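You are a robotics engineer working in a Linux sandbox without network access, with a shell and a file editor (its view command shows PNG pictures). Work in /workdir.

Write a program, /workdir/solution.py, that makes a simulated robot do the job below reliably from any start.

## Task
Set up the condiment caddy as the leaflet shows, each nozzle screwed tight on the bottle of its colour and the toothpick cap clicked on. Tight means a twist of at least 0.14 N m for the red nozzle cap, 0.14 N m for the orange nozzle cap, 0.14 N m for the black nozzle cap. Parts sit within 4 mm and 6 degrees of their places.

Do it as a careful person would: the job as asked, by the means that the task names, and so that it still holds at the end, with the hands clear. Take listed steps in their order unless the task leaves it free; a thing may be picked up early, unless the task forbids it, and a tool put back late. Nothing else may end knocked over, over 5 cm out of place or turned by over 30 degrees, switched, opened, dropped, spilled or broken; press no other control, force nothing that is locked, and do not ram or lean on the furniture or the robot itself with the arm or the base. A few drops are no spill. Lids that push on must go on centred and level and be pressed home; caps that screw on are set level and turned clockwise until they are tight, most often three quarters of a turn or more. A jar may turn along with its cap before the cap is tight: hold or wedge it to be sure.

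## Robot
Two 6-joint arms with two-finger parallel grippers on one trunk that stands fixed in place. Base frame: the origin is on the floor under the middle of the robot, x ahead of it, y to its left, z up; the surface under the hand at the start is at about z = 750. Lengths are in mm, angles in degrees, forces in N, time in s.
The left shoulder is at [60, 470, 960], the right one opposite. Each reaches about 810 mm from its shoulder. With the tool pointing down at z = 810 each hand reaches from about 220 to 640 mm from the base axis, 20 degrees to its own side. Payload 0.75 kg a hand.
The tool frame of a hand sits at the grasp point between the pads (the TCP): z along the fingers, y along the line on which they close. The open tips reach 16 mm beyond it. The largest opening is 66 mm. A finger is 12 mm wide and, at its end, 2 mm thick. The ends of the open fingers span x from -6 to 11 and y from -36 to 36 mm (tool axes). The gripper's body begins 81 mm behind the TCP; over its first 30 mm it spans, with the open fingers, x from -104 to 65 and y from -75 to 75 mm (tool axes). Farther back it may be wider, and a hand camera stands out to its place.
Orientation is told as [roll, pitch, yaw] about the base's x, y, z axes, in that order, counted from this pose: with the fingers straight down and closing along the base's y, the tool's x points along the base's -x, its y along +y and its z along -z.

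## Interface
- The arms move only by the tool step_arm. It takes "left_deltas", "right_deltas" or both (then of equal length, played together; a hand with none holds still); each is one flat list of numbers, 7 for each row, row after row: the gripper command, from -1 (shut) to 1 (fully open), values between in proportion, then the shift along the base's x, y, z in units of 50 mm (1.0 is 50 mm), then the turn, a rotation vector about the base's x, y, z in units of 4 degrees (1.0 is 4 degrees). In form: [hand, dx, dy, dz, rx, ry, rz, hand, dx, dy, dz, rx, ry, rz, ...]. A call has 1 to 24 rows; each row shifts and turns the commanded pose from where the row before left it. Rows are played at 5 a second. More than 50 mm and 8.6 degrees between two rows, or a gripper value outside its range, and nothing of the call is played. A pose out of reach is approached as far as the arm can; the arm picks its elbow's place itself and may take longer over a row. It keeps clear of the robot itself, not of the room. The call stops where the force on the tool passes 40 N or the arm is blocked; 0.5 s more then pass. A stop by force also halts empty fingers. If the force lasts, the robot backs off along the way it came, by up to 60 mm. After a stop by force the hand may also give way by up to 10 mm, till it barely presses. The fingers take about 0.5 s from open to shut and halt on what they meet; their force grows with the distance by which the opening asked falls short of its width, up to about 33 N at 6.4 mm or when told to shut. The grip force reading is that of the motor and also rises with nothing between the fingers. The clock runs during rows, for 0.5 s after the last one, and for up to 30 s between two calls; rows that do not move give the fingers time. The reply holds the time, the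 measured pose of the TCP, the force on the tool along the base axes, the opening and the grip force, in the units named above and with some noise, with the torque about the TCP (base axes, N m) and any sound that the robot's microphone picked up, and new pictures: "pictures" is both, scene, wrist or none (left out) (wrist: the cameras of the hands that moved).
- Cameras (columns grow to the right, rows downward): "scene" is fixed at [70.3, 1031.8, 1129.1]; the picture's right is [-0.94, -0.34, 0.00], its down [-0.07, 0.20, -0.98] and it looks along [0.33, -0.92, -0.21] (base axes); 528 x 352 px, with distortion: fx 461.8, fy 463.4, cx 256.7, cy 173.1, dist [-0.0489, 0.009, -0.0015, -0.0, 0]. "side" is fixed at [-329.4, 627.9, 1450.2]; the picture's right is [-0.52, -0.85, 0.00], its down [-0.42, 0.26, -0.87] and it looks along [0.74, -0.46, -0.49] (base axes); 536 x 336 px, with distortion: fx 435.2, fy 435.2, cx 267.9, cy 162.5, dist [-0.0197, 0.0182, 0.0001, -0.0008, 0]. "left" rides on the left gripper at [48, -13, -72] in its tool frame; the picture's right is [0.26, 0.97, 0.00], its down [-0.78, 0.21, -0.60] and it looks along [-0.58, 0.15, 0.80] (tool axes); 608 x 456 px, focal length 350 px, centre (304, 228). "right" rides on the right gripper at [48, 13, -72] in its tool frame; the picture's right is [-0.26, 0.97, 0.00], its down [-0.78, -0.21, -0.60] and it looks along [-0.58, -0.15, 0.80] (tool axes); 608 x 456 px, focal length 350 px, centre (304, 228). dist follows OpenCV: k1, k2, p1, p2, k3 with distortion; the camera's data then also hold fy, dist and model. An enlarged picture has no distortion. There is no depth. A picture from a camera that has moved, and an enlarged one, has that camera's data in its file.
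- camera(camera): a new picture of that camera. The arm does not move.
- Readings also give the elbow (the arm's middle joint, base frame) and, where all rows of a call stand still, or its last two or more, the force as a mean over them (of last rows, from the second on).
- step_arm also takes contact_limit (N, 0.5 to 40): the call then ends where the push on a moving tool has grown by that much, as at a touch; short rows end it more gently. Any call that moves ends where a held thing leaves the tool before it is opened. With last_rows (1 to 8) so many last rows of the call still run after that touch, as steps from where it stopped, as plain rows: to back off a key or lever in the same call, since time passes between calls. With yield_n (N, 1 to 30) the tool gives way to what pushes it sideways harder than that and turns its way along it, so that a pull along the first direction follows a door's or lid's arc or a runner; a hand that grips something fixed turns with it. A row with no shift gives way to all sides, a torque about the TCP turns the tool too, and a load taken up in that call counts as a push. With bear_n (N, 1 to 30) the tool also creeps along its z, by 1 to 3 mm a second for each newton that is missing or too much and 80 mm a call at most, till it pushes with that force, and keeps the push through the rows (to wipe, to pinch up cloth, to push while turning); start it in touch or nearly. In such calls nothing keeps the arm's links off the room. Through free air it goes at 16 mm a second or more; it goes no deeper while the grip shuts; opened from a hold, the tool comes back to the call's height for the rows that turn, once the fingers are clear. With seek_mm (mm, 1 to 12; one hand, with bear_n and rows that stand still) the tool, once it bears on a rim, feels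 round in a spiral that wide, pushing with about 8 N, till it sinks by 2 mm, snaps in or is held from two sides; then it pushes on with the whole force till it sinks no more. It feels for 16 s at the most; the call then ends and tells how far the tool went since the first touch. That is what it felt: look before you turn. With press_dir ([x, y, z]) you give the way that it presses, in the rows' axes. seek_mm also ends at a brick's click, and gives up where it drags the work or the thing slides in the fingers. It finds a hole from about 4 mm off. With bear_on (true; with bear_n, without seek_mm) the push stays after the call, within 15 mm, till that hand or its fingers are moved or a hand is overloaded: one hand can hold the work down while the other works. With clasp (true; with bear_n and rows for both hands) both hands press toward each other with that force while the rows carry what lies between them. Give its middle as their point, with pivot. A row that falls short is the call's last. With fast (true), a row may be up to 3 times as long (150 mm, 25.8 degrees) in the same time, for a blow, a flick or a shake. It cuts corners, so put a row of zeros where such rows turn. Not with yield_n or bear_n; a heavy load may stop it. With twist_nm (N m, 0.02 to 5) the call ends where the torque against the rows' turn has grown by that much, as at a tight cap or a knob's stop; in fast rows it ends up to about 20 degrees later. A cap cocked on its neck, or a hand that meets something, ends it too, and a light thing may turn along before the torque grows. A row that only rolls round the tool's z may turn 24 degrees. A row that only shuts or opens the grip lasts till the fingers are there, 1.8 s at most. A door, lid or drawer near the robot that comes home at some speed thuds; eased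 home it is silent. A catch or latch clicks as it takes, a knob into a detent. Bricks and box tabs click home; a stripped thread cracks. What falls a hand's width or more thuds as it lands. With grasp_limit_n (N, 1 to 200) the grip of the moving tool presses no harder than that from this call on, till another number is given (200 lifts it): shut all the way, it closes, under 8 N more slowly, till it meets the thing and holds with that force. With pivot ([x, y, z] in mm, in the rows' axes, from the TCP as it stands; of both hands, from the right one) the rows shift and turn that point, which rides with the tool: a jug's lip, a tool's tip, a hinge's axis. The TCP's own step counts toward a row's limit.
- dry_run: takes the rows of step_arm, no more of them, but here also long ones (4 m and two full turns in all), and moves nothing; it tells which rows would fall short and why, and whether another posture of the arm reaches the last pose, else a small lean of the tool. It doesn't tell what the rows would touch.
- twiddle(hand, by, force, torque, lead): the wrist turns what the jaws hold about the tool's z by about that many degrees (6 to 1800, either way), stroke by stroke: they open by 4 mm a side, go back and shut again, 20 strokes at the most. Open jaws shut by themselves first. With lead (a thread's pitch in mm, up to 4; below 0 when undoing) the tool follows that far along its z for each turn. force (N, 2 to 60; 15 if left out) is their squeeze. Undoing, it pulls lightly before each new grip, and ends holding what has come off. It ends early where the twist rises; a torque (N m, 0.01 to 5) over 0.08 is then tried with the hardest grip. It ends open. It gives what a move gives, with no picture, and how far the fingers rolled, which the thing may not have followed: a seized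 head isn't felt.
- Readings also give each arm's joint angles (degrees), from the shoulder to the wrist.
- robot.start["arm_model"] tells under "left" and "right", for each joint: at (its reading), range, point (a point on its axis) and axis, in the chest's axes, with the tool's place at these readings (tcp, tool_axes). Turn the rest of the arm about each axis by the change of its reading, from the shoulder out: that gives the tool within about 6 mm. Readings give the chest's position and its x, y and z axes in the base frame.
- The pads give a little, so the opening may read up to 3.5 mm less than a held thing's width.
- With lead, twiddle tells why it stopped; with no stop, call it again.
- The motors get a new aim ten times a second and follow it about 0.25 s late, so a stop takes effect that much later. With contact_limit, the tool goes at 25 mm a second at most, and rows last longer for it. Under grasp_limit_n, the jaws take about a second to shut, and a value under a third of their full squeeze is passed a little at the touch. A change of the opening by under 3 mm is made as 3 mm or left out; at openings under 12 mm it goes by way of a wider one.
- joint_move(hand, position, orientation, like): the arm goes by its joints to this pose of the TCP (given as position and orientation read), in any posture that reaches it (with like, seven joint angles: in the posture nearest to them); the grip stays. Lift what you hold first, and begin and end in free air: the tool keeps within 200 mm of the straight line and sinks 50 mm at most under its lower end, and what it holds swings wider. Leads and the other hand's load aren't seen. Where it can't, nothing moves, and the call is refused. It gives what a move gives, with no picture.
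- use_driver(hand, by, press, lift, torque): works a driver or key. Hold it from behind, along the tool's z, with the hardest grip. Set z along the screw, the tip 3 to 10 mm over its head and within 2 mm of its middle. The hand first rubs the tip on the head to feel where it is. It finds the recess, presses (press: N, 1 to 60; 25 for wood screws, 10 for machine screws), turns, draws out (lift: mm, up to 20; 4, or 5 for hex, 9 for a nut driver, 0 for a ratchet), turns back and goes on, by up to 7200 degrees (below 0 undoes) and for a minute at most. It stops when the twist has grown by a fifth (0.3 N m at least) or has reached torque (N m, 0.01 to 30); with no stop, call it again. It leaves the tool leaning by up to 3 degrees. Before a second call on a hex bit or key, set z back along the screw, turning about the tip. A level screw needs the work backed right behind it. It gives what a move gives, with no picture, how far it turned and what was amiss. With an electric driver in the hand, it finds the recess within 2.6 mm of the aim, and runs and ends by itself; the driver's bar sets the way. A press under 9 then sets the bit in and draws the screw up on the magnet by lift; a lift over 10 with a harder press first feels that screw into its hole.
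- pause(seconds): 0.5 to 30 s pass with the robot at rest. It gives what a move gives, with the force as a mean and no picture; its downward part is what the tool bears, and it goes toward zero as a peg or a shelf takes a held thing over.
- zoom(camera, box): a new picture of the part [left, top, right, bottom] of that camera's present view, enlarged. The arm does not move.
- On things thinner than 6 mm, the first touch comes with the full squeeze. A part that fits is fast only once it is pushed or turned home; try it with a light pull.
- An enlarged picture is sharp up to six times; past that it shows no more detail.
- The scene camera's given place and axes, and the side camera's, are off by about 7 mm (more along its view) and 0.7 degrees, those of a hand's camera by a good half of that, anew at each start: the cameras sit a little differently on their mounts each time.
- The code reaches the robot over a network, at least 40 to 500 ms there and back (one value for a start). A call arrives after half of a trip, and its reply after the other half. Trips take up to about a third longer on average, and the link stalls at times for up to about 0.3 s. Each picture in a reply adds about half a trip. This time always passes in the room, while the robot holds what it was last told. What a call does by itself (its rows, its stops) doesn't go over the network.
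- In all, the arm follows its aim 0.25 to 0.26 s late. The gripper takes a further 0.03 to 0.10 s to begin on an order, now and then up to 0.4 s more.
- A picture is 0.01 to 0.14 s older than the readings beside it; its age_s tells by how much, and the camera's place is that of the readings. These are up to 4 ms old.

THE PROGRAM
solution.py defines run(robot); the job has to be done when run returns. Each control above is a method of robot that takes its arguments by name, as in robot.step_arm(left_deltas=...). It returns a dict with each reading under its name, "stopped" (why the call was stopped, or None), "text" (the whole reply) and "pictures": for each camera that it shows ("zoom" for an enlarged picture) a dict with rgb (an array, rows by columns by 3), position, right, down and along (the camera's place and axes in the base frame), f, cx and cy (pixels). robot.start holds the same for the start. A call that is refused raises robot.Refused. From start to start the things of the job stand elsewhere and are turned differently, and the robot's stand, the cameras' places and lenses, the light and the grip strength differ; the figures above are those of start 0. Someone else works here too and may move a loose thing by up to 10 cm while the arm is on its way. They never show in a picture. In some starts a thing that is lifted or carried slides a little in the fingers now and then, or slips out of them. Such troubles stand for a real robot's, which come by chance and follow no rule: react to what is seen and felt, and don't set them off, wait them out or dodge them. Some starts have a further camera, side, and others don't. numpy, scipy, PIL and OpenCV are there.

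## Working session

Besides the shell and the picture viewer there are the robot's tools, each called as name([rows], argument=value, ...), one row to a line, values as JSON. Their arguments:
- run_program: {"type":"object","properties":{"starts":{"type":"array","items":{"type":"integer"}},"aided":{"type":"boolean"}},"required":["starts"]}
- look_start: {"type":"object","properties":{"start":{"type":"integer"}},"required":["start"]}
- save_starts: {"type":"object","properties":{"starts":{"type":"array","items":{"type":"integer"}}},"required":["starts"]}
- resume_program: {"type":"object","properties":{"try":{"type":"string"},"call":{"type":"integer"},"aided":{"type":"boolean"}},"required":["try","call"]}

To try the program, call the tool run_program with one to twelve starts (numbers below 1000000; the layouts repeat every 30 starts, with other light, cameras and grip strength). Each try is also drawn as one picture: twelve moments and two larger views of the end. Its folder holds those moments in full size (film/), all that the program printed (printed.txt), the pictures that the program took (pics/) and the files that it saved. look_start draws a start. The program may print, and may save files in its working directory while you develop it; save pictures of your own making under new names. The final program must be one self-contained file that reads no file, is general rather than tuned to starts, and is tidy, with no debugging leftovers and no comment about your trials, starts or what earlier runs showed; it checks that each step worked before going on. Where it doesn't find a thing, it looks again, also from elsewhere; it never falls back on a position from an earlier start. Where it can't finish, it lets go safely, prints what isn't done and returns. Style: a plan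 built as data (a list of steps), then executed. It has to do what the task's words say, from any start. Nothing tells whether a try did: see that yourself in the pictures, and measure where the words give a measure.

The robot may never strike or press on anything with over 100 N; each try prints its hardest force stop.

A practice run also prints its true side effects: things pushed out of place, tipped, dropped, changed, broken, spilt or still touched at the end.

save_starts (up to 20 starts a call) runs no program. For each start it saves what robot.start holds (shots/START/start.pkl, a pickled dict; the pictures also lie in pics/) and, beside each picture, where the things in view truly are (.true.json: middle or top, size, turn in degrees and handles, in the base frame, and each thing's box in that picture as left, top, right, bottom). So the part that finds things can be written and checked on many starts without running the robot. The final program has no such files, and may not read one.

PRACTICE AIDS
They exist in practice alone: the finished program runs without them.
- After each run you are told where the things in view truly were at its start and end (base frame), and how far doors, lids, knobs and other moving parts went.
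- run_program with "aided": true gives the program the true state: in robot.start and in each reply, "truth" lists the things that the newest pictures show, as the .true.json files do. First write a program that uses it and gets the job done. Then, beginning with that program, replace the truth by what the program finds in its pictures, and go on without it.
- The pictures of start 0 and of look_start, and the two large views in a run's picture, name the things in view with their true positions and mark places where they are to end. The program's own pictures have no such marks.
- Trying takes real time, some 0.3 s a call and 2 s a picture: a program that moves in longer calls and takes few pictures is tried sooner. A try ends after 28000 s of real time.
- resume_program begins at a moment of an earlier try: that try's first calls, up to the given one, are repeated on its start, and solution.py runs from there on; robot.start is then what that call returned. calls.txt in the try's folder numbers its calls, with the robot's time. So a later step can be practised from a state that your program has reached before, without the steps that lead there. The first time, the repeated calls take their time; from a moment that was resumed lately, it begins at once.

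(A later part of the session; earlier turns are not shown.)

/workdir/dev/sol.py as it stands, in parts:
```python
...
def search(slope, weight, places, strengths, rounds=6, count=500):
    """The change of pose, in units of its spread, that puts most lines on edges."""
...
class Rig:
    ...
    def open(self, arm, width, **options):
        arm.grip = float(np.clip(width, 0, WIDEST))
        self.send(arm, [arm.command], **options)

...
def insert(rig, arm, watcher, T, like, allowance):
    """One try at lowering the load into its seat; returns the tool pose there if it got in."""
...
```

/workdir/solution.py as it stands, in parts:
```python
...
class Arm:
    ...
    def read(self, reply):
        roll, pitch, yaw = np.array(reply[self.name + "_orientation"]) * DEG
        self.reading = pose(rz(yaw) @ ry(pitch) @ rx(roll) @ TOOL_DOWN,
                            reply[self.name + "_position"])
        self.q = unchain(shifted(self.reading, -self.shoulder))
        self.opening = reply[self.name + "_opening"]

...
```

```bash
cd /workdir && for s in 97 115 110 103 91; do echo == $s; n=$(grep -n "ONWARD card seat" runs/042_start$s/log.txt | tail -1 | cut -d: -f1); sed -n "$n,+19p" runs/042_start$s/log.txt | awk '/CHECK card/{print;exit} {print}' | cut -c1-170 | grep -v "caddy\|WATCH"; done; grep -n "    def settle" -A 30 src/50_motion.py | cut -d- -f2-;  grep -n "    def open" -A 12 src/50_motion.py | cut -d- -f2-
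```

```text
== 97
 633  1271  ONWARD card seat R tilt 30 z57 x-18 w4 op 18 at [ 583. -136.  854.] lean 0 0.7 0s
 637  1285  watch [-263.   92.  139.] 0.2s
 639  1285   v186,187 held card True 0.64/207 False d [0.  0.9 0.3] [0.3 0.1 0.2] err [0.3 0.2 0.5] op 2.9
 639  1285   v186,187 handle 0.64/224 d [-0.5  0.1  0. ] [ 0.   0.1 -0.2] err [-0.2  0.9  0. ]
 639  1285  lined [ 0.5 32.5  0.6] true off seat [-1. -0. 32.] tilt 0.0 yaw 1.0
 640  1287  settled [ 0.7 -0.7 -0.5]
 642  1293   wiggled 1.5 h 14.7 miss [-0.6 -0.   0. ] F [-14.2, -4.6, 2.8] M [0.08, -0.22, -0.11] op 2.9
 643  1297   wiggled 2.5 h 5.8 miss [-2.2 -0.8 -8.4] F [-17.0, -5.7, -2.4] M [0.11, -0.15, -0.15] op 2.9
 643  1297  lowered 6 True h 5.8 miss [-2.2 -0.8 -8.4] F [-17.0, -5.7, -2.4] M [0.11, -0.15, -0.15] op 2.9
 644  1299  lowered -2 True h 0.6 miss [ 1.6 -0.7  2.3] F [13.3, 3.7, 9.2] M [-0.18, 0.27, 0.14] op 2.9
 646  1299   v188,189 held card True 0.80/125 False d [-0.2  0.  -0.1] [0.2 0.6 0.2] err [-0.3  0.5  0.5] op 2.9
 646  1299   v188,189 handle 0.59/182 d [ 0.9 -0.9  0.4] [-0.   0.1  0. ] err [-0.2  0.1  0.4]
 646  1299  lined [0.8 0.1 1.2] true off seat [-1.4  1.  -0. ] tilt 1.0 yaw 0.0
 646  1299  let go miss [ 1.6 -0.7  2.3] F [13.3, 3.7, 9.2] M [-0.18, 0.27, 0.14] op 2.9
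 651  1304   v190,191 handle 0.62/213 d [-1.   0.1 -0. ] [0.1 0.  0.1] err [-0.2  0.2 -0. ]
 651  1304   v190,191 card 0.76/150 d [-3.2  0.9  0.5] [-0.  -4.5 -0.1] err [ 0.5 -0.   0.5]
 651  1304  CHECK card True [2.5 0.  0.3] true off seat [-3.9 -3.   0.1] tilt 5.0 yaw 0.0
== 115
 506   920  ONWARD card seat L tilt 51 z57 x0 w4 op 18 at [449. -93. 854.] lean 0 0.9 0s
 509   930  watch [-284.  -14.  146.] 0.2s
 511   930   v154,155 held card True 0.55/169 0.55 d [-0.4  2.7  0.9] [-0.1  0.1  0.5] err [ 0.2 -0.1  0.3] op 3.0
 511   930   v154,155 handle 0.61/186 d [ 0.5 -0.2 -0.2] [ 0.  -0.1  0. ] err [ 1.3  0.4 -0.2]
 511   930  lined [ 5.6 34.5  0.4] true off seat [-6.  2. 34.] tilt 0.0 yaw 1.0
 512   933  settled [ 0.1 -0.2  0.5]
 513   934  lowered 6 True h 3.9 miss [-1.1  0.3 -2.1] F [3.2, -2.7, 3.8] M [0.21, 0.12, -0.21] op 3.0
 514   936  lowered -2 True h 0.9 miss [ 0.6 -0.1  2.9] F [2.5, -0.2, 5.9] M [0.35, 0.14, -0.22] op 3.0
 516   936   v156,157 held card True 0.69/129 False d [-0.4 -0.   0.2] [ 0.2 -0.3 -0. ] err [ 0.6 -0.   0.9] op 3.0
 516   936   v156,157 handle 0.56/181 d [0.1 0.  0.2] [-0.   0.1 -0.4] err [0.4 0.5 0.2]
 516   936  lined [0.5 0.7 1. ] true off seat [-1.3 -0.  -0. ] tilt 1.0 yaw 1.0
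 516   936  let go miss [ 0.6 -0.1  2.9] F [2.5, -0.2, 5.9] M [0.35, 0.14, -0.22] op 3.0
 521   941   v158,159 handle 0.58/176 d [-1.  -0.6  0.4] [-0.1 -0.  -0. ] err [ 0.5 -0.1  0.4]
 521   941   v158,159 card 0.54/141 d [-0.9 -1.3 -1.2] [-0.6 -3.2 -1.3] err [ 2.6  0.2 -1.2]
 521   941  CHECK card True [0.7 0.  1.2] true off seat [-2.1 -2.   0.1] tilt 5.0 yaw 0.0
== 110
 538  1032  ONWARD card seat L tilt 50 z57 x0 w4 op 18 at [516. -84. 854.] lean 0 1.8 0s
 541  1042  watch [-352.   -9.  152.] 0.2s
 543  1042   v163,164 held card True 0.59/153 False d [-0.4  1.2  1.3] [ 0.4 -0.1 -0. ] err [-0.7 -0.5  1.3] op 2.8
 543  1042   v163,164 handle 0.62/190 d [ 0.6 -0.3  0.2] [-0.  -0.1 -0.2] err [ 0.  -0.6  0.2]
 543  1042  lined [ 2.6 30.1  0.4] true off seat [-2.1 -0.6 29. ] tilt 0.0 yaw 0.0
 547  1052  settled [-1.7 -1.4 -0.4]
 548  1054  lowered 6 True h 7.2 miss [-0.4 -1.   1.2] F [3.8, -2.7, 3.2] M [0.23, 0.08, -0.12] op 2.8
 549  1055  lowered -2 True h 0.9 miss [ 2.2 -0.8  2.9] F [11.5, -7.7, 7.7] M [0.42, 0.17, -0.19] op 2.8
 551  1055   v165,166 held card True 0.62/112 False d [ 0.2  0.4 -0.1] [0.  0.3 0.1] err [-1.6 -0.2  1. ] op 2.8
 551  1055   v165,166 handle 0.55/169 d [ 1.5 -0.1  0.6] [-0.   0.2 -0.2] err [-0.5  0.2  0.6]
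 551  1055  lined [0.7 0.4 0.9] true off seat [-1.  2. -0.] tilt 1.0 yaw 0.0
 551  1055  let go miss [ 2.2 -0.8  2.9] F [11.5, -7.7, 7.7] M [0.42, 0.17, -0.19] op 2.8
 556  1060   v167,168 handle 0.55/252 d [-1.  -0.9  0.3] [ 0.2 -0.1  0.6] err [-0.5  0.3  0.3]
 556  1060   v167,168 card 0.47/139 d [-0.3 -2.  -0.9] [ 0.4 -1.8  0.1] err [ 2.2 -0.8 -0.9]
 556  1060  CHECK card True [1.2 0.  0.6] true off seat [-2.8 -2.   0.1] tilt 4.0 yaw 0.0
== 103
 696  1260  ONWARD card seat R tilt 30 z57 x-18 w4 op 18 at [550. -75. 854.] lean 0 0.6 0s
 699  1269  watch [-290.  105.  136.] 0.2s
 701  1269   v194,195 held card True 0.71/178 False d [0.3 0.5 0.4] [ 0.7 -0.2 -0.2] err [-0.2  0.3  0.1] op 2.9
 701  1269   v194,195 handle 0.68/343 d [ 0.5 -0.1 -0.3] [0. 0. 0.] err [-0.1 -0.3 -0.3]
 701  1269  lined [ 2.  32.4  0.7] true off seat [-0.5 -1.3 32. ] tilt 0.0 yaw 0.0
 702  1270  settled [ 0.4 -0.1  1.1]
 704  1276   wiggled 1.5 h 4.2 miss [-3.   0.  -9.5] F [-9.5, -5.1, 1.3] M [-0.04, 0.08, 0.09] op 2.9
 704  1276  lowered 6 True h 4.2 miss [-3.   0.  -9.5] F [-9.5, -5.1, 1.3] M [-0.04, 0.08, 0.09] op 2.9
 705  1277  lowered -2 True h 0.1 miss [ 2.7 -1.1  2.1] F [5.9, 2.4, 8.5] M [-0.27, 0.3, 0.12] op 2.9
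 707  1277   v196,197 held card True 0.90/94 False d [-0.3  0.5  0.4] [0.2 0.7 0.3] err [-0.5  0.1  0.3] op 2.9
 707  1277   v196,197 handle 0.60/326 d [ 1.4 -1.   0. ] [0.1 0.2 0.2] err [ 0.3 -0.2  0. ]
 707  1277  lined [1.1 0.3 0.5] true off seat [-2.1  1.8 -0. ] tilt 1.0 yaw 0.0
 707  1277  let go miss [ 2.7 -1.1  2.1] F [5.9, 2.4, 8.5] M [-0.27, 0.3, 0.12] op 2.9
 712  1282   v198,199 handle 0.61/375 d [-1.6  0.8  0.1] [0. 0. 0.] err [-0.4  0.5  0.1]
 712  1282   v198,199 card 0.88/113 d [-0.7  0.7  0.4] [ 0.   0.1 -0.2] err [-0.4  0.5  0.4]
 712  1282  CHECK card True [0.9 0.  0.2] true off seat [-0.4  0.9  0. ] tilt 0.0 yaw 0.0
== 91
 511   940  ONWARD card seat L tilt 41 z57 x0 w4 op 18 at [469. -65. 854.] lean 0 0.9 0s
 514   950  watch [-226.  -93.  152.] 0.2s
 516   950   v154,155 held card True 0.62/166 False d [ 0.  -0.5  0.2] [-0.7 -0.   0.2] err [ 0.2 -0.6  0.8] op 3.0
 516   950   v154,155 handle 0.61/210 d [ 1.4  0.3 -0.6] [0.  0.1 0. ] err [ 0.7 -0.5 -0.6]
 516   950  lined [ 3.4 31.4  0.7] true off seat [-1.2  2.1 30. ] tilt 1.0 yaw 1.0
 517   952  settled [-0.1  0.   0.2]
 519   957   wiggled 1.5 h 15.3 miss [0.2 1.3 0.3] F [13.2, -12.2, 4.6] M [0.01, 0.13, -0.12] op 3.0
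 520   961   wiggled 2.5 h 15.1 miss [-0.5  1.4 -0.1] F [7.5, -8.4, 2.9] M [-0.26, -0.05, 0.01] op 3.0
 521   965   wiggled 3.5 h 1.8 miss [ -4.3   0.1 -13.2] F [15.8, -18.5, -1.4] M [0.02, 0.04, -0.07] op 3.0
 521   965  lowered 6 True h 1.8 miss [ -4.3   0.1 -13.2] F [15.8, -18.5, -1.4] M [0.02, 0.04, -0.07] op 3.0
 522   966  lowered -2 True h 0.9 miss [1.4 0.3 2.8] F [5.3, -4.7, 7.1] M [0.19, 0.19, -0.12] op 3.0
 524   966   v156,157 held card True 0.72/117 False d [-0.2  0.2  0.5] [ 0.6  0.9 -0.6] err [-0.  -0.2  0.8] op 3.0
 524   966   v156,157 handle 0.57/172 d [ 2.   1.6 -0.3] [ 0.1  0.2 -0.5] err [ 1.6  0.1 -0.3]
 524   966  lined [1.5 1.1 1.1] true off seat [-1.2 -0.9 -0. ] tilt 1.0 yaw 1.0
 524   966  let go miss [1.4 0.3 2.8] F [5.3, -4.7, 7.1] M [0.19, 0.19, -0.12] op 3.0
 529   970   v158,159 handle 0.57/209 d [-2.8 -0.4  0.6] [-0.   0.  -0.1] err [-0.1 -0.3  0.6]
 529   970   v158,159 card 0.71/158 d [-2.8 -1.1  0.8] [ 0.   0.1 -0.1] err [-0.1 -0.   0.8]
 529   970  CHECK card True [0.7 0.  0. ] true off seat [-1.   0.1  0. ] tilt 0.0 yaw 0.0
265:    def settle(self, arm, T, back, tolerance, point=(0, 0, 0), tries=3, room=np.inf):
        """Brings a point that rides on the tool to its place; returns how far it is off.

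        After a miss it backs off and comes in again, so that friction acts the same way;
        but not once it has run past its place by more than there is room.
        """
        stopped = self.glide(arm, T, 35, 1)
        q, far = arm.aim, arm.joints(shifted(T, back), True)
        for attempt in range(tries + 1):
            if stopped:
                raise Trouble(f"the {arm.name} arm was stopped: {stopped}")
            miss = apply(arm.tool(), point) - apply(T, point)
            short = miss @ unit(back)
            if attempt > 1 and norm(miss) > 10:
                raise Trouble(f"something holds the {arm.name} hand back")
            if (attempt == tries or far is None or -short > room
                    or norm(miss - 0.55 * short * unit(back)) < tolerance):
                return miss
            arm.learn(0.9 - 0.2 * attempt)
            away = q + np.where(far - q > -0.05 * DEG, 1, -1) * np.maximum(abs(far - q), 0.4 * DEG)
            commands = self.paced(arm, arm.command, [away], 120, 2)
            stopped = self.send(arm, commands + self.paced(arm, commands[-1], [q], 35, 1))

    @contextlib.contextmanager
    def lenient(self, leeway):
        """Lets plans come nearer to things and to the arms' limits."""
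        before, self.leeway = self.leeway, max(leeway, self.leeway)
        for arm in self.arms:
            arm.straining = True
        try:
            yield
178:    def open(self, arm, width, **options):
        arm.grip = float(np.clip(width, 0, WIDEST))
        self.send(arm, [arm.command], **options)

    def gap(self, arm, q, obstacles, opening=None, load=None, hold=None):
        """The least free space around an arm and what it holds."""
        centres, radii = arm.balls(q, arm.opening if opening is None else opening)
        if load is not None:
            skin = apply(arm.tool(q) @ hold, load.shape.skin)
            centres, radii = np.vstack([centres, skin]), np.r_[radii, np.zeros(len(skin))]
        return obstacles.gaps(centres, radii).min()

    def route(self, arm, goal, level=True):
```

```bash
cd /workdir; cat src/85_fasten.py; grep -n -i "stroke\|screw\|tight" runs/042_start91/log.txt | cut -c1-200 | head -40
```

```text
# ---------------------------------------------------------------- pressing home and screwing tight

PITCH, THREAD = 4.0, 540  # mm for each turn, and degrees until a nozzle is down
SQUEEZE = 19  # N: fingers that grip no harder slip on a tight nozzle before its thread suffers
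TIGHT = 0.18  # N m
PLAY = 4.5 * DEG  # how far a bottle can turn in its pocket


def press_home(rig, arm, point, forces):
    """Presses straight down, harder and harder, with a point on the tool; tells whether it clicked."""
    arm.aim, snaps = arm.q, rig.snaps
    for newtons in forces:
        arm.bear(point, newtons)
        if rig.play(arm, [arm.aim], 25, 2) or rig.snaps > snaps:
            break
    return rig.snaps > snaps


def sight_cap(rig, views, cap):
    """Looks at a cap on its neck; returns its pose as these views show it."""
    base = sight_standing(rig, views, cap.base)
    T = sight(rig, views, cap, freedom(0.8, 1.5, 1.2 * DEG))
    if T is None:
        return cap.pose
    rig.move(cap, cap.base.pose @ inverse(base) @ T)
    return T


def click(rig, cap):
    """Presses a cap that lies on its jar home with the fingertips."""
    top = cap.shape.high * UP
    pokes = [Grasp(pose(tool_axes(0, tilt * DEG), top) @ pose(p=(-PAD, 0, -TIP)), top, 0)
             for tilt in range(-60, 61, 10)]
    found = stances(rig, cap, cap.pose, itertools.product(rig.arms, pokes), 10, (0,))
    if not found:
        raise Trouble(f"no way is found to press the {cap.name}")
    stance = min(found.values(), key=lambda stance: stance.cost)
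    park(rig, rig.other(stance.arm))
    stance.arm.grip = 0
    if close_in(rig, stance.arm, cap, stance.pose, stance.grasp.tool, sight_cap) is not None:
        clicked = press_home(rig, stance.arm, (PAD, 0, TIP), (10, 16, 22, 27, 32))
        let_go(rig, stance.arm, 20)
        confirm(rig, [rig.snap(stance.arm)], cap)
        cap.fastened = cap.seated and (clicked or misfit(cap, cap.base.pose, cap.pose)[1] < -cap.sink / 2)


def askew(bottle):
    return wrap(heading(bottle.pose[:3, 0]) - heading(bottle.goal[:3, 0]), bottle.period)


def square_up(rig, arm, bottle):
    """Turns a bottle that has followed its nozzle back to stand square in its pocket."""
    rig.move(bottle, bottle.pose @ pose(rz(-PLAY - askew(bottle))))
    for _ in range(3):
        sight_standing(rig, [rig.snap(arm)], bottle)
        if abs(askew(bottle)) < 2.5 * DEG:
            return
        back = rz(np.clip(-0.75 * askew(bottle), -PLAY, PLAY))
        rig.glide(arm, turned(arm.tool(arm.aim), back, bottle.middle), 35, 1)
        rig.move(bottle, bottle.pose @ pose(back))


def screw(rig, nozzle):
    """Turns a nozzle clockwise, stroke by stroke, until it is down and resists."""
    _, arm, tools = plan_strokes(rig, nozzle)
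    if arm is None:
        raise Trouble(f"no way is found to turn the {nozzle.name}")
    planned, opening = nozzle.goal[:3, 3] - 3 * UP, nozzle.grips[0].width + 13

    def arc(T, steps, lead=0.0):
        path = [arm.joints(shifted(tool, T[:3, 3] - planned - k * lead * UP), True)
                for k, tool in enumerate(tools[:steps + 1])]
        if any(q is None for q in path):
            raise Trouble(f"the {arm.name} arm cannot reach")
        return path

    park(rig, rig.other(arm))
    arm.grip, most = opening, len(tools) - 1
    T = close_in(rig, arm, nozzle, np.eye(4), shifted(tools[-1], nozzle.pose[:3, 3] - planned), sight_cap)
    if T is None:
        return
    arm.learn(0.6)
    T, steps, firm = nozzle.pose, most, 0
    for _ in range(THREAD // (10 * most) + 7):
        if rig.play(arm, arc(T, steps)[::-1], 100, 2):
            raise Trouble(f"the {arm.name} hand was stopped at the {nozzle.name}")
        arm.learn(0.8)
        T = sight_cap(rig, [rig.snap(arm)], nozzle)
        rig.settle(arm, arm.tool(arc(T, 0)[0]), -8 * tools[0][:3, 2], 1.6, tries=2)
        rig.open(arm, 0, grasp_limit_n=SQUEEZE)
        if not arm.holds(nozzle.grips[0].width):
            raise Lost(nozzle)
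        left, before = THREAD - nozzle.turned, arm.tool()
        steps = int(np.clip(round(left / 10 + 2.5), 3, most))
        lead = PITCH / 360 * np.clip(left / steps, 0, 10)
        arm.bear((PAD, 0, 0), 2.5)
        resisted = rig.play(arm, arc(T, steps, lead)[1:], 100, 2, twist_nm=TIGHT)
        turn = -rotvec(arm.tool()[:3, :3] @ before[:3, :3].T)[2] / DEG
        nozzle.turned, steps = nozzle.turned + turn, int(np.clip(round(turn / 10), 0, most))
        arm.push = np.zeros(6)
        T = shifted(T, -lead * steps * UP)
        rig.move(nozzle, shifted(nozzle.pose, -lead * steps * UP))
        firm += nozzle.turned > THREAD + (-15 if resisted else 10)
        if (firm > 1 and resisted) or firm > 2:
            square_up(rig, arm, nozzle.base)
            break
        rig.open(arm, opening)
    let_go(rig, arm, opening)
    sight_cap(rig, [rig.snap(arm)], nozzle)
    down = -misfit(nozzle, nozzle.base.pose, nozzle.pose)[1] / nozzle.sink
    if down < 0.6:
        nozzle.turned = THREAD * max(0, down)
        raise Trouble(f"the {nozzle.name} has not gone down")
    nozzle.fastened = abs(askew(nozzle.base)) < PLAY


189: 229   429   STROKES red nozzle 1.4 ('left', 120, 5) 0.5s
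190: 229   429   STROKES orange nozzle 1.4 ('right', 120, 10) 0.3s
191: 229   429   STROKES black nozzle 1.3 ('right', 120, 0) 0.3s
192: 229   429   STROKES black nozzle 1.3 ('right', 120, 0) 0.2s
193: 229   429   STROKES orange nozzle 1.4 ('right', 120, 5) 0.4s
194: 229   429   STROKES orange nozzle 1.4 ('right', 120, 10) 0.3s
195: 229   429   STROKES red nozzle 1.4 ('left', 120, 5) 0.3s
196: 229   429   STROKES black nozzle 1.3 ('right', 120, 0) 0.2s
197: 229   429   STROKES red nozzle 1.4 ('left', 120, 5) 0.3s
198: 229   429   STROKES black nozzle 1.3 ('right', 120, 0) 0.2s
199: 229   429   STROKES red nozzle 1.4 ('left', 120, 5) 0.4s
200: 229   429   STROKES orange nozzle 1.4 ('right', 120, 5) 0.4s
218: 249   470  STROKES red nozzle 1.4 ('left', 120, 10) 0.3s
282: 318   598  STROKES orange nozzle 1.4 ('right', 120, 10) 0.3s
345: 387   730  STROKES black nozzle 1.3 ('right', 120, 0) 0.2s
```

```bash
cd /workdir && sed -n 218,248p runs/042_start91/log.txt | cut -c1-190; cat > dev/tight.py <<'E'
"""per nozzle: turn and torque change of the last strokes, from raw.pkl"""
import sys,glob,pickle,re,numpy as np
sys.path.insert(0,'/workdir/dev');import sol
for d in sorted(glob.glob('/workdir/runs/%s_start*'%sys.argv[1])):
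    raw=pickle.load(open(d+'/raw.pkl','rb'));out=[];cur=[]
    L=[l for l in open(d+'/log.txt')]
    starts=[int(l.split()[0]) for l in L if re.match(r'\s*\d+\s+\d+  STROKES',l)]
    print(d[-12:],[(r['n'],r['stop'][:40]) for r in raw if r['stop']][:3])
E
python3 dev/tight.py 042 | head -3
```

```text
 249   470  STROKES red nozzle 1.4 ('left', 120, 10) 0.3s
 251   476   v088 red bottle 0.87/33 d [-0.1  0.5 -0.2] [0.  0.  0.4] err [ 0.4 -0.4 -0.2]
 251   476   v088 red nozzle 0.45/87 d [ 0.9 -0.3  0. ] [0.3 0.3 0. ] err [ 0.3 -0.4  0. ]
 251   476  cap [0.1 0.2 0.4] true off seat [0. 0. 0.] tilt 0.0 yaw -178.0 bottle -1.0 true  -1.0
 253   478   v089 red bottle 0.86/42 d [-0.  -0.2 -0. ] [0.1 0.1 0.1] err [ 0.4 -0.6 -0. ]
 253   478   v089 red nozzle 0.50/105 d [ 0.1 -0.   0.2] [ 0.3 -0.  -0. ] err [ 0.4 -0.6  0.4]
 253   478  cap [0.1 0.5 0.5] true off seat [0. 0. 0.] tilt 0.0 yaw -178.0 bottle -0.8 true  -1.0
 254   480  settled [1.  0.7 0.6]
 256   484   v090 red bottle 0.80/52 d [-0.1  0.3 -0.3] [0.  0.1 0.4] err [ 0.3 -0.3 -0.3]
 256   484   v090 red nozzle 0.62/110 d [-0.2 -0.2 -0. ] [-0.5  0.2  0. ] err [-0.  -0.5  0.4]
 256   484  cap [0.5 0.7 0.2] true off seat [0. 0. 0.] tilt 0.0 yaw -178.0 bottle -0.4 true  -1.0
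 257   486  settled [-0.4 -0.2  0. ]
 259   491   twisted [0, 0, 0] None M6 0.01 miss [ 1.8 -0.4 -0.7] F [-10.3, 11.4, 0.3] M [-0.09, -0.21, 0.05] op 31.8
 262   497   v091 red bottle 0.81/47 d [ 0.5 -1.2 -0.3] [ 0.1  0.1 -4.1] err [-0.2 -0.4 -0.3]
 262   497   v091 red nozzle 0.63/109 d [ 0.1 -0.1 -0.2] [-0.   0.1  0. ] err [-0.6 -0.6  0.2]
 262   497  cap [ 0.5 -0.5  0.3] true off seat [ 0.  0. -1.] tilt 0.0 yaw 68.0 bottle -4.5 true  -5.0
 263   498  settled [-1.  -1.1 -0.2]
 265   504   twisted [120, 0, 0] None M6 0.06 miss [ 1.8  0.6 -0.5] F [-10.5, 12.4, 1.6] M [-0.02, -0.2, 0.09] op 32.9
 268   509   v092 red bottle 0.81/49 d [ 0.3 -0.1 -0.2] [-0.   0.  -0.6] err [ 0.1 -0.5 -0.2]
 268   509   v092 red nozzle 0.62/109 d [ 0.1  0.  -0.1] [0.1 0.  0. ] err [-0.3 -0.6  0. ]
 268   509  cap [ 0.4 -1.8  0.3] true off seat [ 0.  0. -2.] tilt 0.0 yaw -50.0 bottle -5.1 true  -6.0
 269   511  settled [-0.6 -0.8 -1.4]
 271   516   twisted [239, 0, 0] None M6 0.06 miss [ 1.7  0.7 -1.4] F [-6.1, 6.6, 3.1] M [0.2, 0.05, 0.04] op 32.9
 274   522   v093 red bottle 0.81/48 d [ 0.1  0.1 -0. ] [ 0.   0.  -0.1] err [ 0.2 -0.5 -0. ]
 274   522   v093 red nozzle 0.62/110 d [ 0.   0.  -0.1] [-0.  0. -0.] err [-0.2 -0.4  0.8]
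 274   522  cap [ 0.4 -3.2  0.3] true off seat [ 0.  0. -4.] tilt 0.0 yaw -169.0 bottle -5.1 true  -6.0
 277   528  settled [ 0.3 -0.   0.8]
 279   534   twisted [358, 0, 0] None M6 0.08 miss [0.8 0.5 0.7] F [-10.7, 12.1, -0.2] M [-0.13, -0.17, 0.11] op 32.6
 282   540   v094 red bottle 0.80/43 d [ 0.1 -0.3 -0.1] [ 0.  -0.  -1.3] err [ 0.3 -0.8 -0.1]
 282   540   v094 red nozzle 0.59/110 d [ 0.  -0.   0.1] [-0.   0.1  0. ] err [-0.2 -0.8  0.6]
 282   540  cap [ 0.4 -4.4  0.4] true off seat [ 0.  0. -5.] tilt 0.0 yaw 71.0 bottle -6.4 true  -6.0
042_start103 [(380, 'stopped in row 13 (right hand): the torq'), (388, 'stopped in row 3 (right hand): the torqu'), (461, 'stopped in row 11 (right hand): the torq')]
042_start107 [(308, 'stopped in row 3 (right hand): the torqu'), (373, 'stopped in row 11 (right hand): the torq'), (379, 'stopped in row 3 (right hand): the torqu')]
042_start109 [(293, 'stopped in row 4 (right hand): the torqu'), (378, 'stopped in row 4 (right hand): the torqu'), (463, 'stopped in row 4 (right hand): the torqu')]
```

```bash
cd /workdir && cat > dev/tight.py <<'E'
"""per nozzle: (turned before, stopped?, torque about the tool's roll) of the last strokes"""
import sys,glob,re
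for d in sorted(glob.glob('/workdir/runs/%s_start*'%sys.argv[1])):
    cur={};
    for l in open(d+'/log.txt'):
        m=re.search(r'twisted \[(.*?)\] (.*?) ?M6 (\S+)',l)
        if m: rows=cur.setdefault('all',[]);rows.append(([int(x) for x in m.group(1).split(',')],m.group(2)!='None',float(m.group(3))))
    rows=cur['all'];out={}
    for i,(t,s,M) in enumerate(rows):
        nxt=rows[i+1][0] if i+1<len(rows) else None
        ks=[k for k in range(3) if nxt and nxt[k]!=t[k]]
        k=ks[0] if ks else max(range(3),key=lambda k:t[k]!=rows[i-1][0][k])
        out.setdefault(k,[]).append('%d%s%.2f'%(t[k],'*' if s else ':',M))
    print(d.split('start')[1],' | '.join(' '.join(v[-3:]) for v in out.values()))
E
python3 dev/tight.py 042; grep -n "twisted" dev/*.py | cut -c1-420 | head -3
```

```text
103 399:0.00 479*0.13 556*0.10 | 499*0.10 567:0.41 594*0.03 | 359:0.05 479*0.02 551*0.04
107 360:-0.01 480:0.12 559*0.06 | 361:0.02 482*-0.05 553*-0.05 | 360:0.08 481:0.21 560*-0.06
109 361:-0.02 481:0.24 559*0.03 | 360:0.06 480:0.24 560*-0.02 | 362:0.11 482:0.17 561*-0.05
110 360:-0.05 480*0.00 550*0.03 | 331:-0.11 441*-0.07 548*0.08 | 360:0.06 480*-0.11 550*-0.02
113 360:-0.00 481*-0.04 550*0.02 | 361:0.05 481*-0.10 550*-0.04 | 360:0.05 481*-0.04 550*-0.00
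114 440:-0.03 550*0.07 566*0.09 | 359:0.11 479*-0.01 557*0.01 | 360:-0.01 480*-0.05 546*0.04
115 361:-0.01 481*0.06 546*0.07 | 360:0.05 480*-0.02 554*-0.00 | 360:0.04 481*-0.08 542*-0.05
116 479*-0.05 544:0.14 572*0.03 | 361:0.07 480*0.07 558*0.01 | 360:0.05 481*-0.01 542*-0.12
117 359:0.01 479*-0.10 546*-0.03 | 360:-0.10 480*0.09 568*0.12 | 360:0.03 479:0.09 569*-0.02
118 361:0.03 482*-0.05 552*-0.06 | 360:0.05 480*-0.02 548*0.00 | 361:0.08 481*-0.02 547*-0.05
91 358:0.08 478*-0.06 561*0.03 | 361:-0.02 480:0.27 559*0.04 | 360:0.02 480*-0.02 540*0.02
97 401:-0.20 501*0.06 542*-0.03 | 360:-0.03 481:0.21 559*0.13 | 361:-0.03 482*0.01 548*0.00
dev/e16.py:2:sub('85_fasten.py','''        twisted(rig, arm, nozzle, resisted)
dev/e16.py:6:def twisted(*a):
dev/tight.py:6:        m=re.search(r'twisted \[(.*?)\] (.*?) ?M6 (\S+)',l)
```

```bash
cd /workdir && for s in 97 110 116 118 109; do echo "== $s"; grep -n -B5 -A1 "TROUBLE\|Trouble" runs/042_start$s/log.txt | grep -v "^--" | cut -d- -f2- | cut -c1-165 | grep -v "STROKES\|caddy"; grep "FOUND\|MOVED" runs/042_start$s/log.txt | cut -c1-150; done
```

```text
== 97
 520  1052     MOVED jar cap [756.0, -438.0, 757.0] 0 -> [777.0, -362.0, 757.0] 0
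 532  1074   FOUND jar cap  [ 775. -360.  758.] tilt 0 | true [777.0, -362.0, 757.0] 0
 561  1132      MOVED handle [708.0, 163.0, 813.0] 0 -> [690.0, 187.0, 813.0] 0
 561  1132      MOVED card [662.0, 182.0, 793.0] 0 -> [643.0, 171.0, 794.0] 0
== 110
 453   885     MOVED jar cap [370.0, -406.0, 757.0] 0 -> [342.0, -359.0, 757.0] 0
 465   904   FOUND jar cap  [ 347. -355.  758.] tilt 0 | true [342.0, -359.0, 757.0] 0
== 116
 401   724   FOUND black bottle  [ 437. -112.  818.] tilt 0 | true [433.0, -109.0, 818.0] 0
 486   862      MOVED handle [607.0, 232.0, 813.0] 0 -> [589.0, 242.0, 813.0] 1
 486   862      MOVED card [558.0, 243.0, 793.0] 0 -> [540.0, 252.0, 795.0] 1
== 118
 222   475   FOUND orange bottle  [573. 139. 810.] tilt 0 | true [571.0, 140.0, 810.0] 0
 273   581   FOUND red bottle  [268.  73. 810.] tilt 0 | true [266.0, 73.0, 810.0] 0
 519  1102     MOVED jar cap [477.0, -462.0, 757.0] 0 -> [408.0, -473.0, 757.0] 0
 531  1122   FOUND jar cap  [ 408. -474.  758.] tilt 0 | true [408.0, -473.0, 757.0] 0
== 109
 498   944     MOVED card [581.0, 120.0, 793.0] 0 -> [576.0, 118.0, 793.0] 6
 557  1112   FOUND handle  [545. 193. 817.] tilt 8 | true [546.0, 192.0, 817.0] 7
```

```bash
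cd /workdir && awk '$1>=478 && $1<=570' runs/042_start109/log.txt | cut -c1-175 | grep -v "caddy 0\." | head -60; echo == 116; awk '$1>=380 && $1<=402' runs/042_start116/log.txt | cut -c1-175 | head -14; echo == 118;  awk '($1>=205 && $1<=222)||($1>=256&&$1<=273)' runs/042_start118/log.txt | cut -c1-175 | head -20
```

```text
 479   916   v142 held jar cap True 0.81/46 False d [-0.8  0.3  0.1] [-0.4  0.3 -0. ] err [-0.6  1.  -0.4] op 36.7
 479   916   v142 jar 0.43/11 d [-0.5  0.3  0. ] [-0. -0. -0.] err [-1.   0.5  0. ]
 479   916  lined [ 0.2 25.6  0.4] true off seat [-0.9 -0.3 26. ] tilt 1.0 yaw -103.0
 480   918  settled [-0.9  0.6  0.3]
 481   919  lowered -0.5 True h 0.1 miss [-0.2  1.1  0.6] F [1.0, 0.1, 3.6] M [-0.27, 0.17, -0.01] op 36.7
 482   919   v143 held jar cap True 0.79/46 False d [-0.  -0.2  0.1] [-0.4  0.3 -0. ] err [-0.7  0.2  0.2] op 36.7
 482   919   v143 jar 0.00/0 d [0. 0. 0.] [0. 0. 0.] err [-0.5  0.2  0. ]
 482   919  lined [1.  0.2 0.5] true off seat [0.9 0.5 0. ] tilt 0.0 yaw -103.0
 483   921   play 25 miss [-0.1 -0.  -0.7] F [-0.3, -0.1, 10.6] M [-0.11, -0.01, 0.04] op 36.7
 484   922      !!  ['heard: snap']
 484   922   play 25 miss [ 0.3 -0.7 -1.9] F [2.3, 0.8, 12.8] M [-0.24, 0.06, 0.05] op 36.7
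 484   922  pressed True miss [ 0.3 -0.7 -1.9] F [2.3, 0.8, 12.8] M [-0.24, 0.06, 0.05] op 36.7
 484   922  let go miss [ 0.3 -0.7 -1.9] F [2.3, 0.8, 12.8] M [-0.24, 0.06, 0.05] op 36.7
 488   926   v144 jar 0.00/0 d [0. 0. 0.] [0. 0. 0.] err [-0.5  0.2  0. ]
 488   926   v144 jar cap 0.77/52 d [-0.4  0.9 -0.6] [-0.1 -0.2 -0. ] err [-0.8  1.1 -0.6]
 488   926  CHECK jar cap True [ 1. -1.  0.] true off seat [ 0.  0. -1.] tilt 0.0 yaw -103.0
 488   926  CHECKPOINT 
 488   926  PLAN handle 5.2 L tilt 30 z101 x-45 w12 op 32 at [623. 150. 758.] lean 0 seat L tilt 30 z101 x-45 w12 op 15 at [ 431. -104.  758.] lean 0 1s
 491   933  v145 handle 0.68/137 0.47/131 0.54/132 d [-0.  -0.1 -0.3] [ 0.2 -0.2  0. ] err [ 0.9 -1.  -0.3]
 493   935  v146 handle 0.68/158 0.55/159 0.49/162 d [ 0.4 -0.6 -0.2] [ 0.  -0.2 -0.1] err [ 1.4 -1.6 -0.2]
 494   937  settled [-0.1  0.9  0.4]
 495   938  shut handle miss [0.7 0.4 0.7] F [-10.7, 5.2, 1.9] M [0.14, 0.01, -0.02] op 11.7
 497   940  v147 held handle True 0.72/123 False d [-0.7  1.5 -1.1] [ 0.7  0.7 -0.3] err [ 0.8 -0.3 -1.1] op 11.7
 497   940  ONWARD handle seat L tilt 31 z101 x-45 w12 op 15 at [ 431. -104.  758.] lean 0 3.5 0s
 498   944     MOVED card [581.0, 120.0, 793.0] 0 -> [576.0, 118.0, 793.0] 6
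 498   944     !! stopped in row 6 (left hand): the held thing left the tool; the commanded pose is now the measured one []
 498   944    send raised the handle is not where it should be
 498   944   play raised the handle is not where it should be
 498   944  play raised the handle is not where it should be
 498   944   RECOVER the handle is not where it should be False 
 500   946  LOCATE handle
 515   976   TRACE handle 130 6 0.11 [566. 159. 822.] tilt 7 | true [546.0, 192.0, 817.0] 7 15s
 529  1019   TRACE handle 40 12 0.13 [566. 158. 822.] tilt 7 | true [546.0, 192.0, 817.0] 7 15s
 543  1064   TRACE handle 220 18 0.32 [545. 193. 817.] tilt 8 | true [546.0, 192.0, 817.0] 7 18s
 557  1112   TRACE handle 40 24 0.37 [545. 193. 817.] tilt 8 | true [546.0, 192.0, 817.0] 7 16s
 557  1112   FOUND handle  [545. 193. 817.] tilt 8 | true [546.0, 192.0, 817.0] 7
 557  1112  PLAN handle 5.5 L tilt 30 z101 x-45 w12 op 32 at [549. 187. 763.] lean 8 seat L tilt 30 z101 x-45 w12 op 15 at [ 431. -104.  758.] lean 0 1s
 560  1136  v172 handle 0.63/141 0.45/134 0.55/140 d [ 0.1 -0.6 -0.3] [0.3 0.  0.4] err [ 0.2 -0.7  0. ]
 562  1139  v173 handle 0.62/169 0.41/158 0.47/174 d [ 0.6 -0.4 -0.5] [-0.   0.1 -0.2] err [ 0.8 -1.1 -0.2]
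 563  1141  settled [-0.6  1.  -0.8]
 564  1142  shut handle miss [-0.5  1.1 -0.8] F [-6.8, 3.0, 1.1] M [-0.17, 0.06, -0.01] op 11.7
 566  1144  v174 held handle True 0.68/113 False d [-0.1  0.3  0.3] [-0.   0.1 -0.4] err [ 0.1 -0.4  0.1] op 11.7
 566  1144  ONWARD handle seat L tilt 30 z101 x-45 w12 op 15 at [ 431. -104.  758.] lean 0 3.8 0s
 570  1157  watch [-292.  -79.  212.] 0.3s
== 116
 380   680   v118 orange bottle 0.81/47 d [-1.4  0.   0.5] [-0.  -0.1  0.7] err [0.6 0.5 0.5]
 380   680   v118 orange nozzle 0.37/95 d [-0.  -0.  -0.3] [-0.1 -0.   0. ] err [0.6 0.7 0.3]
 380   680  cap [ 0.2 -6.2  0.5] true off seat [ 0.  0. -6.] tilt 0.0 yaw -5.0 bottle -0.5 true  -1.0
 380   680  CHECKPOINT 
 380   680  PLAN black nozzle 3.1 R tilt 80 z10 x0 w34 op 54 at [324. 141. 772.] lean 116 seat R tilt 80 z10 x0 w34 op 48 at [ 436. -112.  872.] lean 0 1s
 382   685  v119 black nozzle 0.53/83 d [ 0.9  0.9 -0.3] [0.  0.  0.9] err [ 1.8  1.2 -0.1]
 384   688  v120 black nozzle 0.57/97 d [0.2 0.1 0. ] [ 0.   0.  -0.1] err [1.9 1.3 0.3]
 385   689  settled [ 1.2 -0.   0.7]
 386   691  shut black nozzle miss [1.2 0.2 0.5] F [-2.0, -5.0, 3.1] M [-0.2, 0.09, 0.13] op 32.6
 388   692  v121 held black nozzle True 0.57/91 False d [1.6 0.7 1.9] [ 0.1 -0.9  1.9] err [1.9 0.8 0.4] op 32.6
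 388   692  ONWARD black nozzle seat R tilt 80 z10 x0 w34 op 48 at [ 436. -112.  872.] lean 0 2.2 0s
 392   704   v122 held black nozzle True 0.57/91 False d [ 0.5 -0.7 -1. ] [-0.   0.2 -0. ] err [-2.1 -0.5 -0.8] op 32.6
 392   704   v122 black bottle 0.29/90 0.30/90 d [-1.1 -0.2 -0.8] [-0.1 -0.1  0.1] err [-1.8 -0.3 -0.8]
 392   704  line_up raised the black bottle is not where it should be
== 118
 206   437  LOCATE orange bottle
 222   475   TRACE orange bottle 130 6 0.51 [573. 139. 810.] tilt 0 | true [571.0, 140.0, 810.0] 0 2s
 222   475   FOUND orange bottle  [573. 139. 810.] tilt 0 | true [571.0, 140.0, 810.0] 0
 222   475  PLAN orange bottle 2.8 L tilt 30 z78 x0 w46 op 66 at [573. 139. 750.] lean 0 seat L tilt 30 z78 x0 w46 op 60 at [ 359. -112.  758.] lean 0 0s
 259   553  LOCATE red bottle
 273   581   TRACE red bottle 130 6 0.59 [268.  73. 810.] tilt 0 | true [266.0, 73.0, 810.0] 0 1s
 273   581   FOUND red bottle  [268.  73. 810.] tilt 0 | true [266.0, 73.0, 810.0] 0
 273   581  PLAN red bottle 0.1 L tilt 10 z78 x0 w46 op 66 at [268.  73. 750.] lean 0 seat L tilt 10 z78 x0 w46 op 60 at [345. -47. 758.] lean 0 0s
```

```bash
cd /workdir && cat build.sh && ./build.sh final && python -c "import ast;ast.parse(open('solution.py').read())" && wc solution.py && awk 'length>112' solution.py | wc -l && grep -n -i -E "truth|open\(|pickle|debug|TODO|start [0-9]|trial|imwrite|\.save" solution.py; diff dev/solution_038.py solution.py
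```

```text
#!/bin/bash
# concatenates src/*.py into dev/sol.py; "build.sh final" also writes solution.py
cd /workdir; cat src/*.py > dev/sol.py
[ "$1" = final ] && cp dev/sol.py solution.py
exit 0
  2967  17764 137177 solution.py
0
1258:    def open(self, arm, width, **options):
1432:        rig.open(arm, WIDEST)
2414:    rig.open(arm, 0, grasp_limit_n=200)
2446:    rig.open(arm, max(opening, arm.opening + 6))
2499:    rig.open(arm, 0, grasp_limit_n=200 if is_rack else 12)
2778:        rig.open(arm, 0, grasp_limit_n=SQUEEZE)
2795:        rig.open(arm, opening)
2823:        rig.open(arm, arm.opening + 14)
409c409
<     add("card", CARD, {"pale": box((-23, 0, 23), [0], (20, 42, 65))}, across(57, 4, 18, 8),
---
>     add("card", CARD, {"ivory": box((-21, -14, 14, 21), [0], (22, 37, 52))}, across(57, 4, 18, 8),
865c865,866
<     "black": ((17, 9, 4), (50, 46, 44), 0.1), "paper": ((110, 98, 76), (200, 204, 215), 0.05)}
---
>     "black": ((17, 9, 4), (50, 46, 44), 0.1), "paper": ((110, 98, 76), (200, 204, 215), 0.05),
>     "ivory": ((88, 80, 62), (255, 255, 245), 0.07)}
867a869
> FARTHEST = 800  # from a shoulder, of anything that a hand could still touch
955c957
<         layers.append(free * share * count / (count + 1))
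---
>         layers.append(free * (rig.remoteness(grid) < FARTHEST) * share * count / (count + 1))
1052a1055,1056
>     if thing.grips:
>         allowed &= rig.remoteness(cells) < FARTHEST
1188a1193,1196
>     def remoteness(self, points):
>         """How far points are from the nearer shoulder, as seen from above."""
>         return np.min([norm((points - arm.shoulder)[..., :2]) for arm in self.arms], axis=0)
> 
1596a1605,1609
> def card_places(handle):
>     """The poses that the card may have while it and the handle stand in the rack."""
>     return [P @ inverse(HANDLE_IN_RACK) @ CARD_IN_RACK for P in handle.variants(handle.pose)]
> 
> 
1600,1601c1613
<     places = [P @ inverse(HANDLE_IN_RACK) @ CARD_IN_RACK for P in handle.variants(handle.pose)]
<     merit, T = best_supported(rig, views, card, places, 3)
---
>     merit, T = best_supported(rig, views, card, card_places(handle), 3)
1611c1623
<     if thing.shape is HANDLE and rig.things["card"].taken_from is None and T[2, 2] > 0.999:
---
>     if thing.shape is HANDLE and thing.taken_from is None and T[2, 2] > 0.999:
1637c1649,1652
<     rig.unknown = []
---
>     rig.unknown, handle = [], rig.things["handle"]
>     if handle.pose is not None:  # from afar, the card is easily mistaken for something white behind it
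>         points = np.vstack([apply(T, CARD.corners) for T in card_places(handle)])
>         recognise_card(rig, views_around(rig, points, 2))
2120,2121c2135,2136
<     far = np.min([norm((spots - arm.shoulder)[:, :2]) for arm in rig.arms], axis=0)
<     return [shifted(thing.pose, shifts[k]) for k in np.argsort(far - np.minimum(room, 80))[:50]]
---
>     order = np.argsort(rig.remoteness(spots) - np.minimum(room, 80))
>     return [shifted(thing.pose, shifts[k]) for k in order[:50]]
```

```bash
cd /workdir; ls runs | tail -15; df -h /workdir | tail -1
```

```text
039_start89
039_start90
039_start92
042_start103
042_start107
042_start109
042_start110
042_start113
042_start114
042_start115
042_start116
042_start117
042_start118
042_start91
042_start97
/dev/vda        252G   14G   68G  17% /
```

```bash
cd /workdir && cp solution.py dev/solution_043.py
```

```text
(no output)
```

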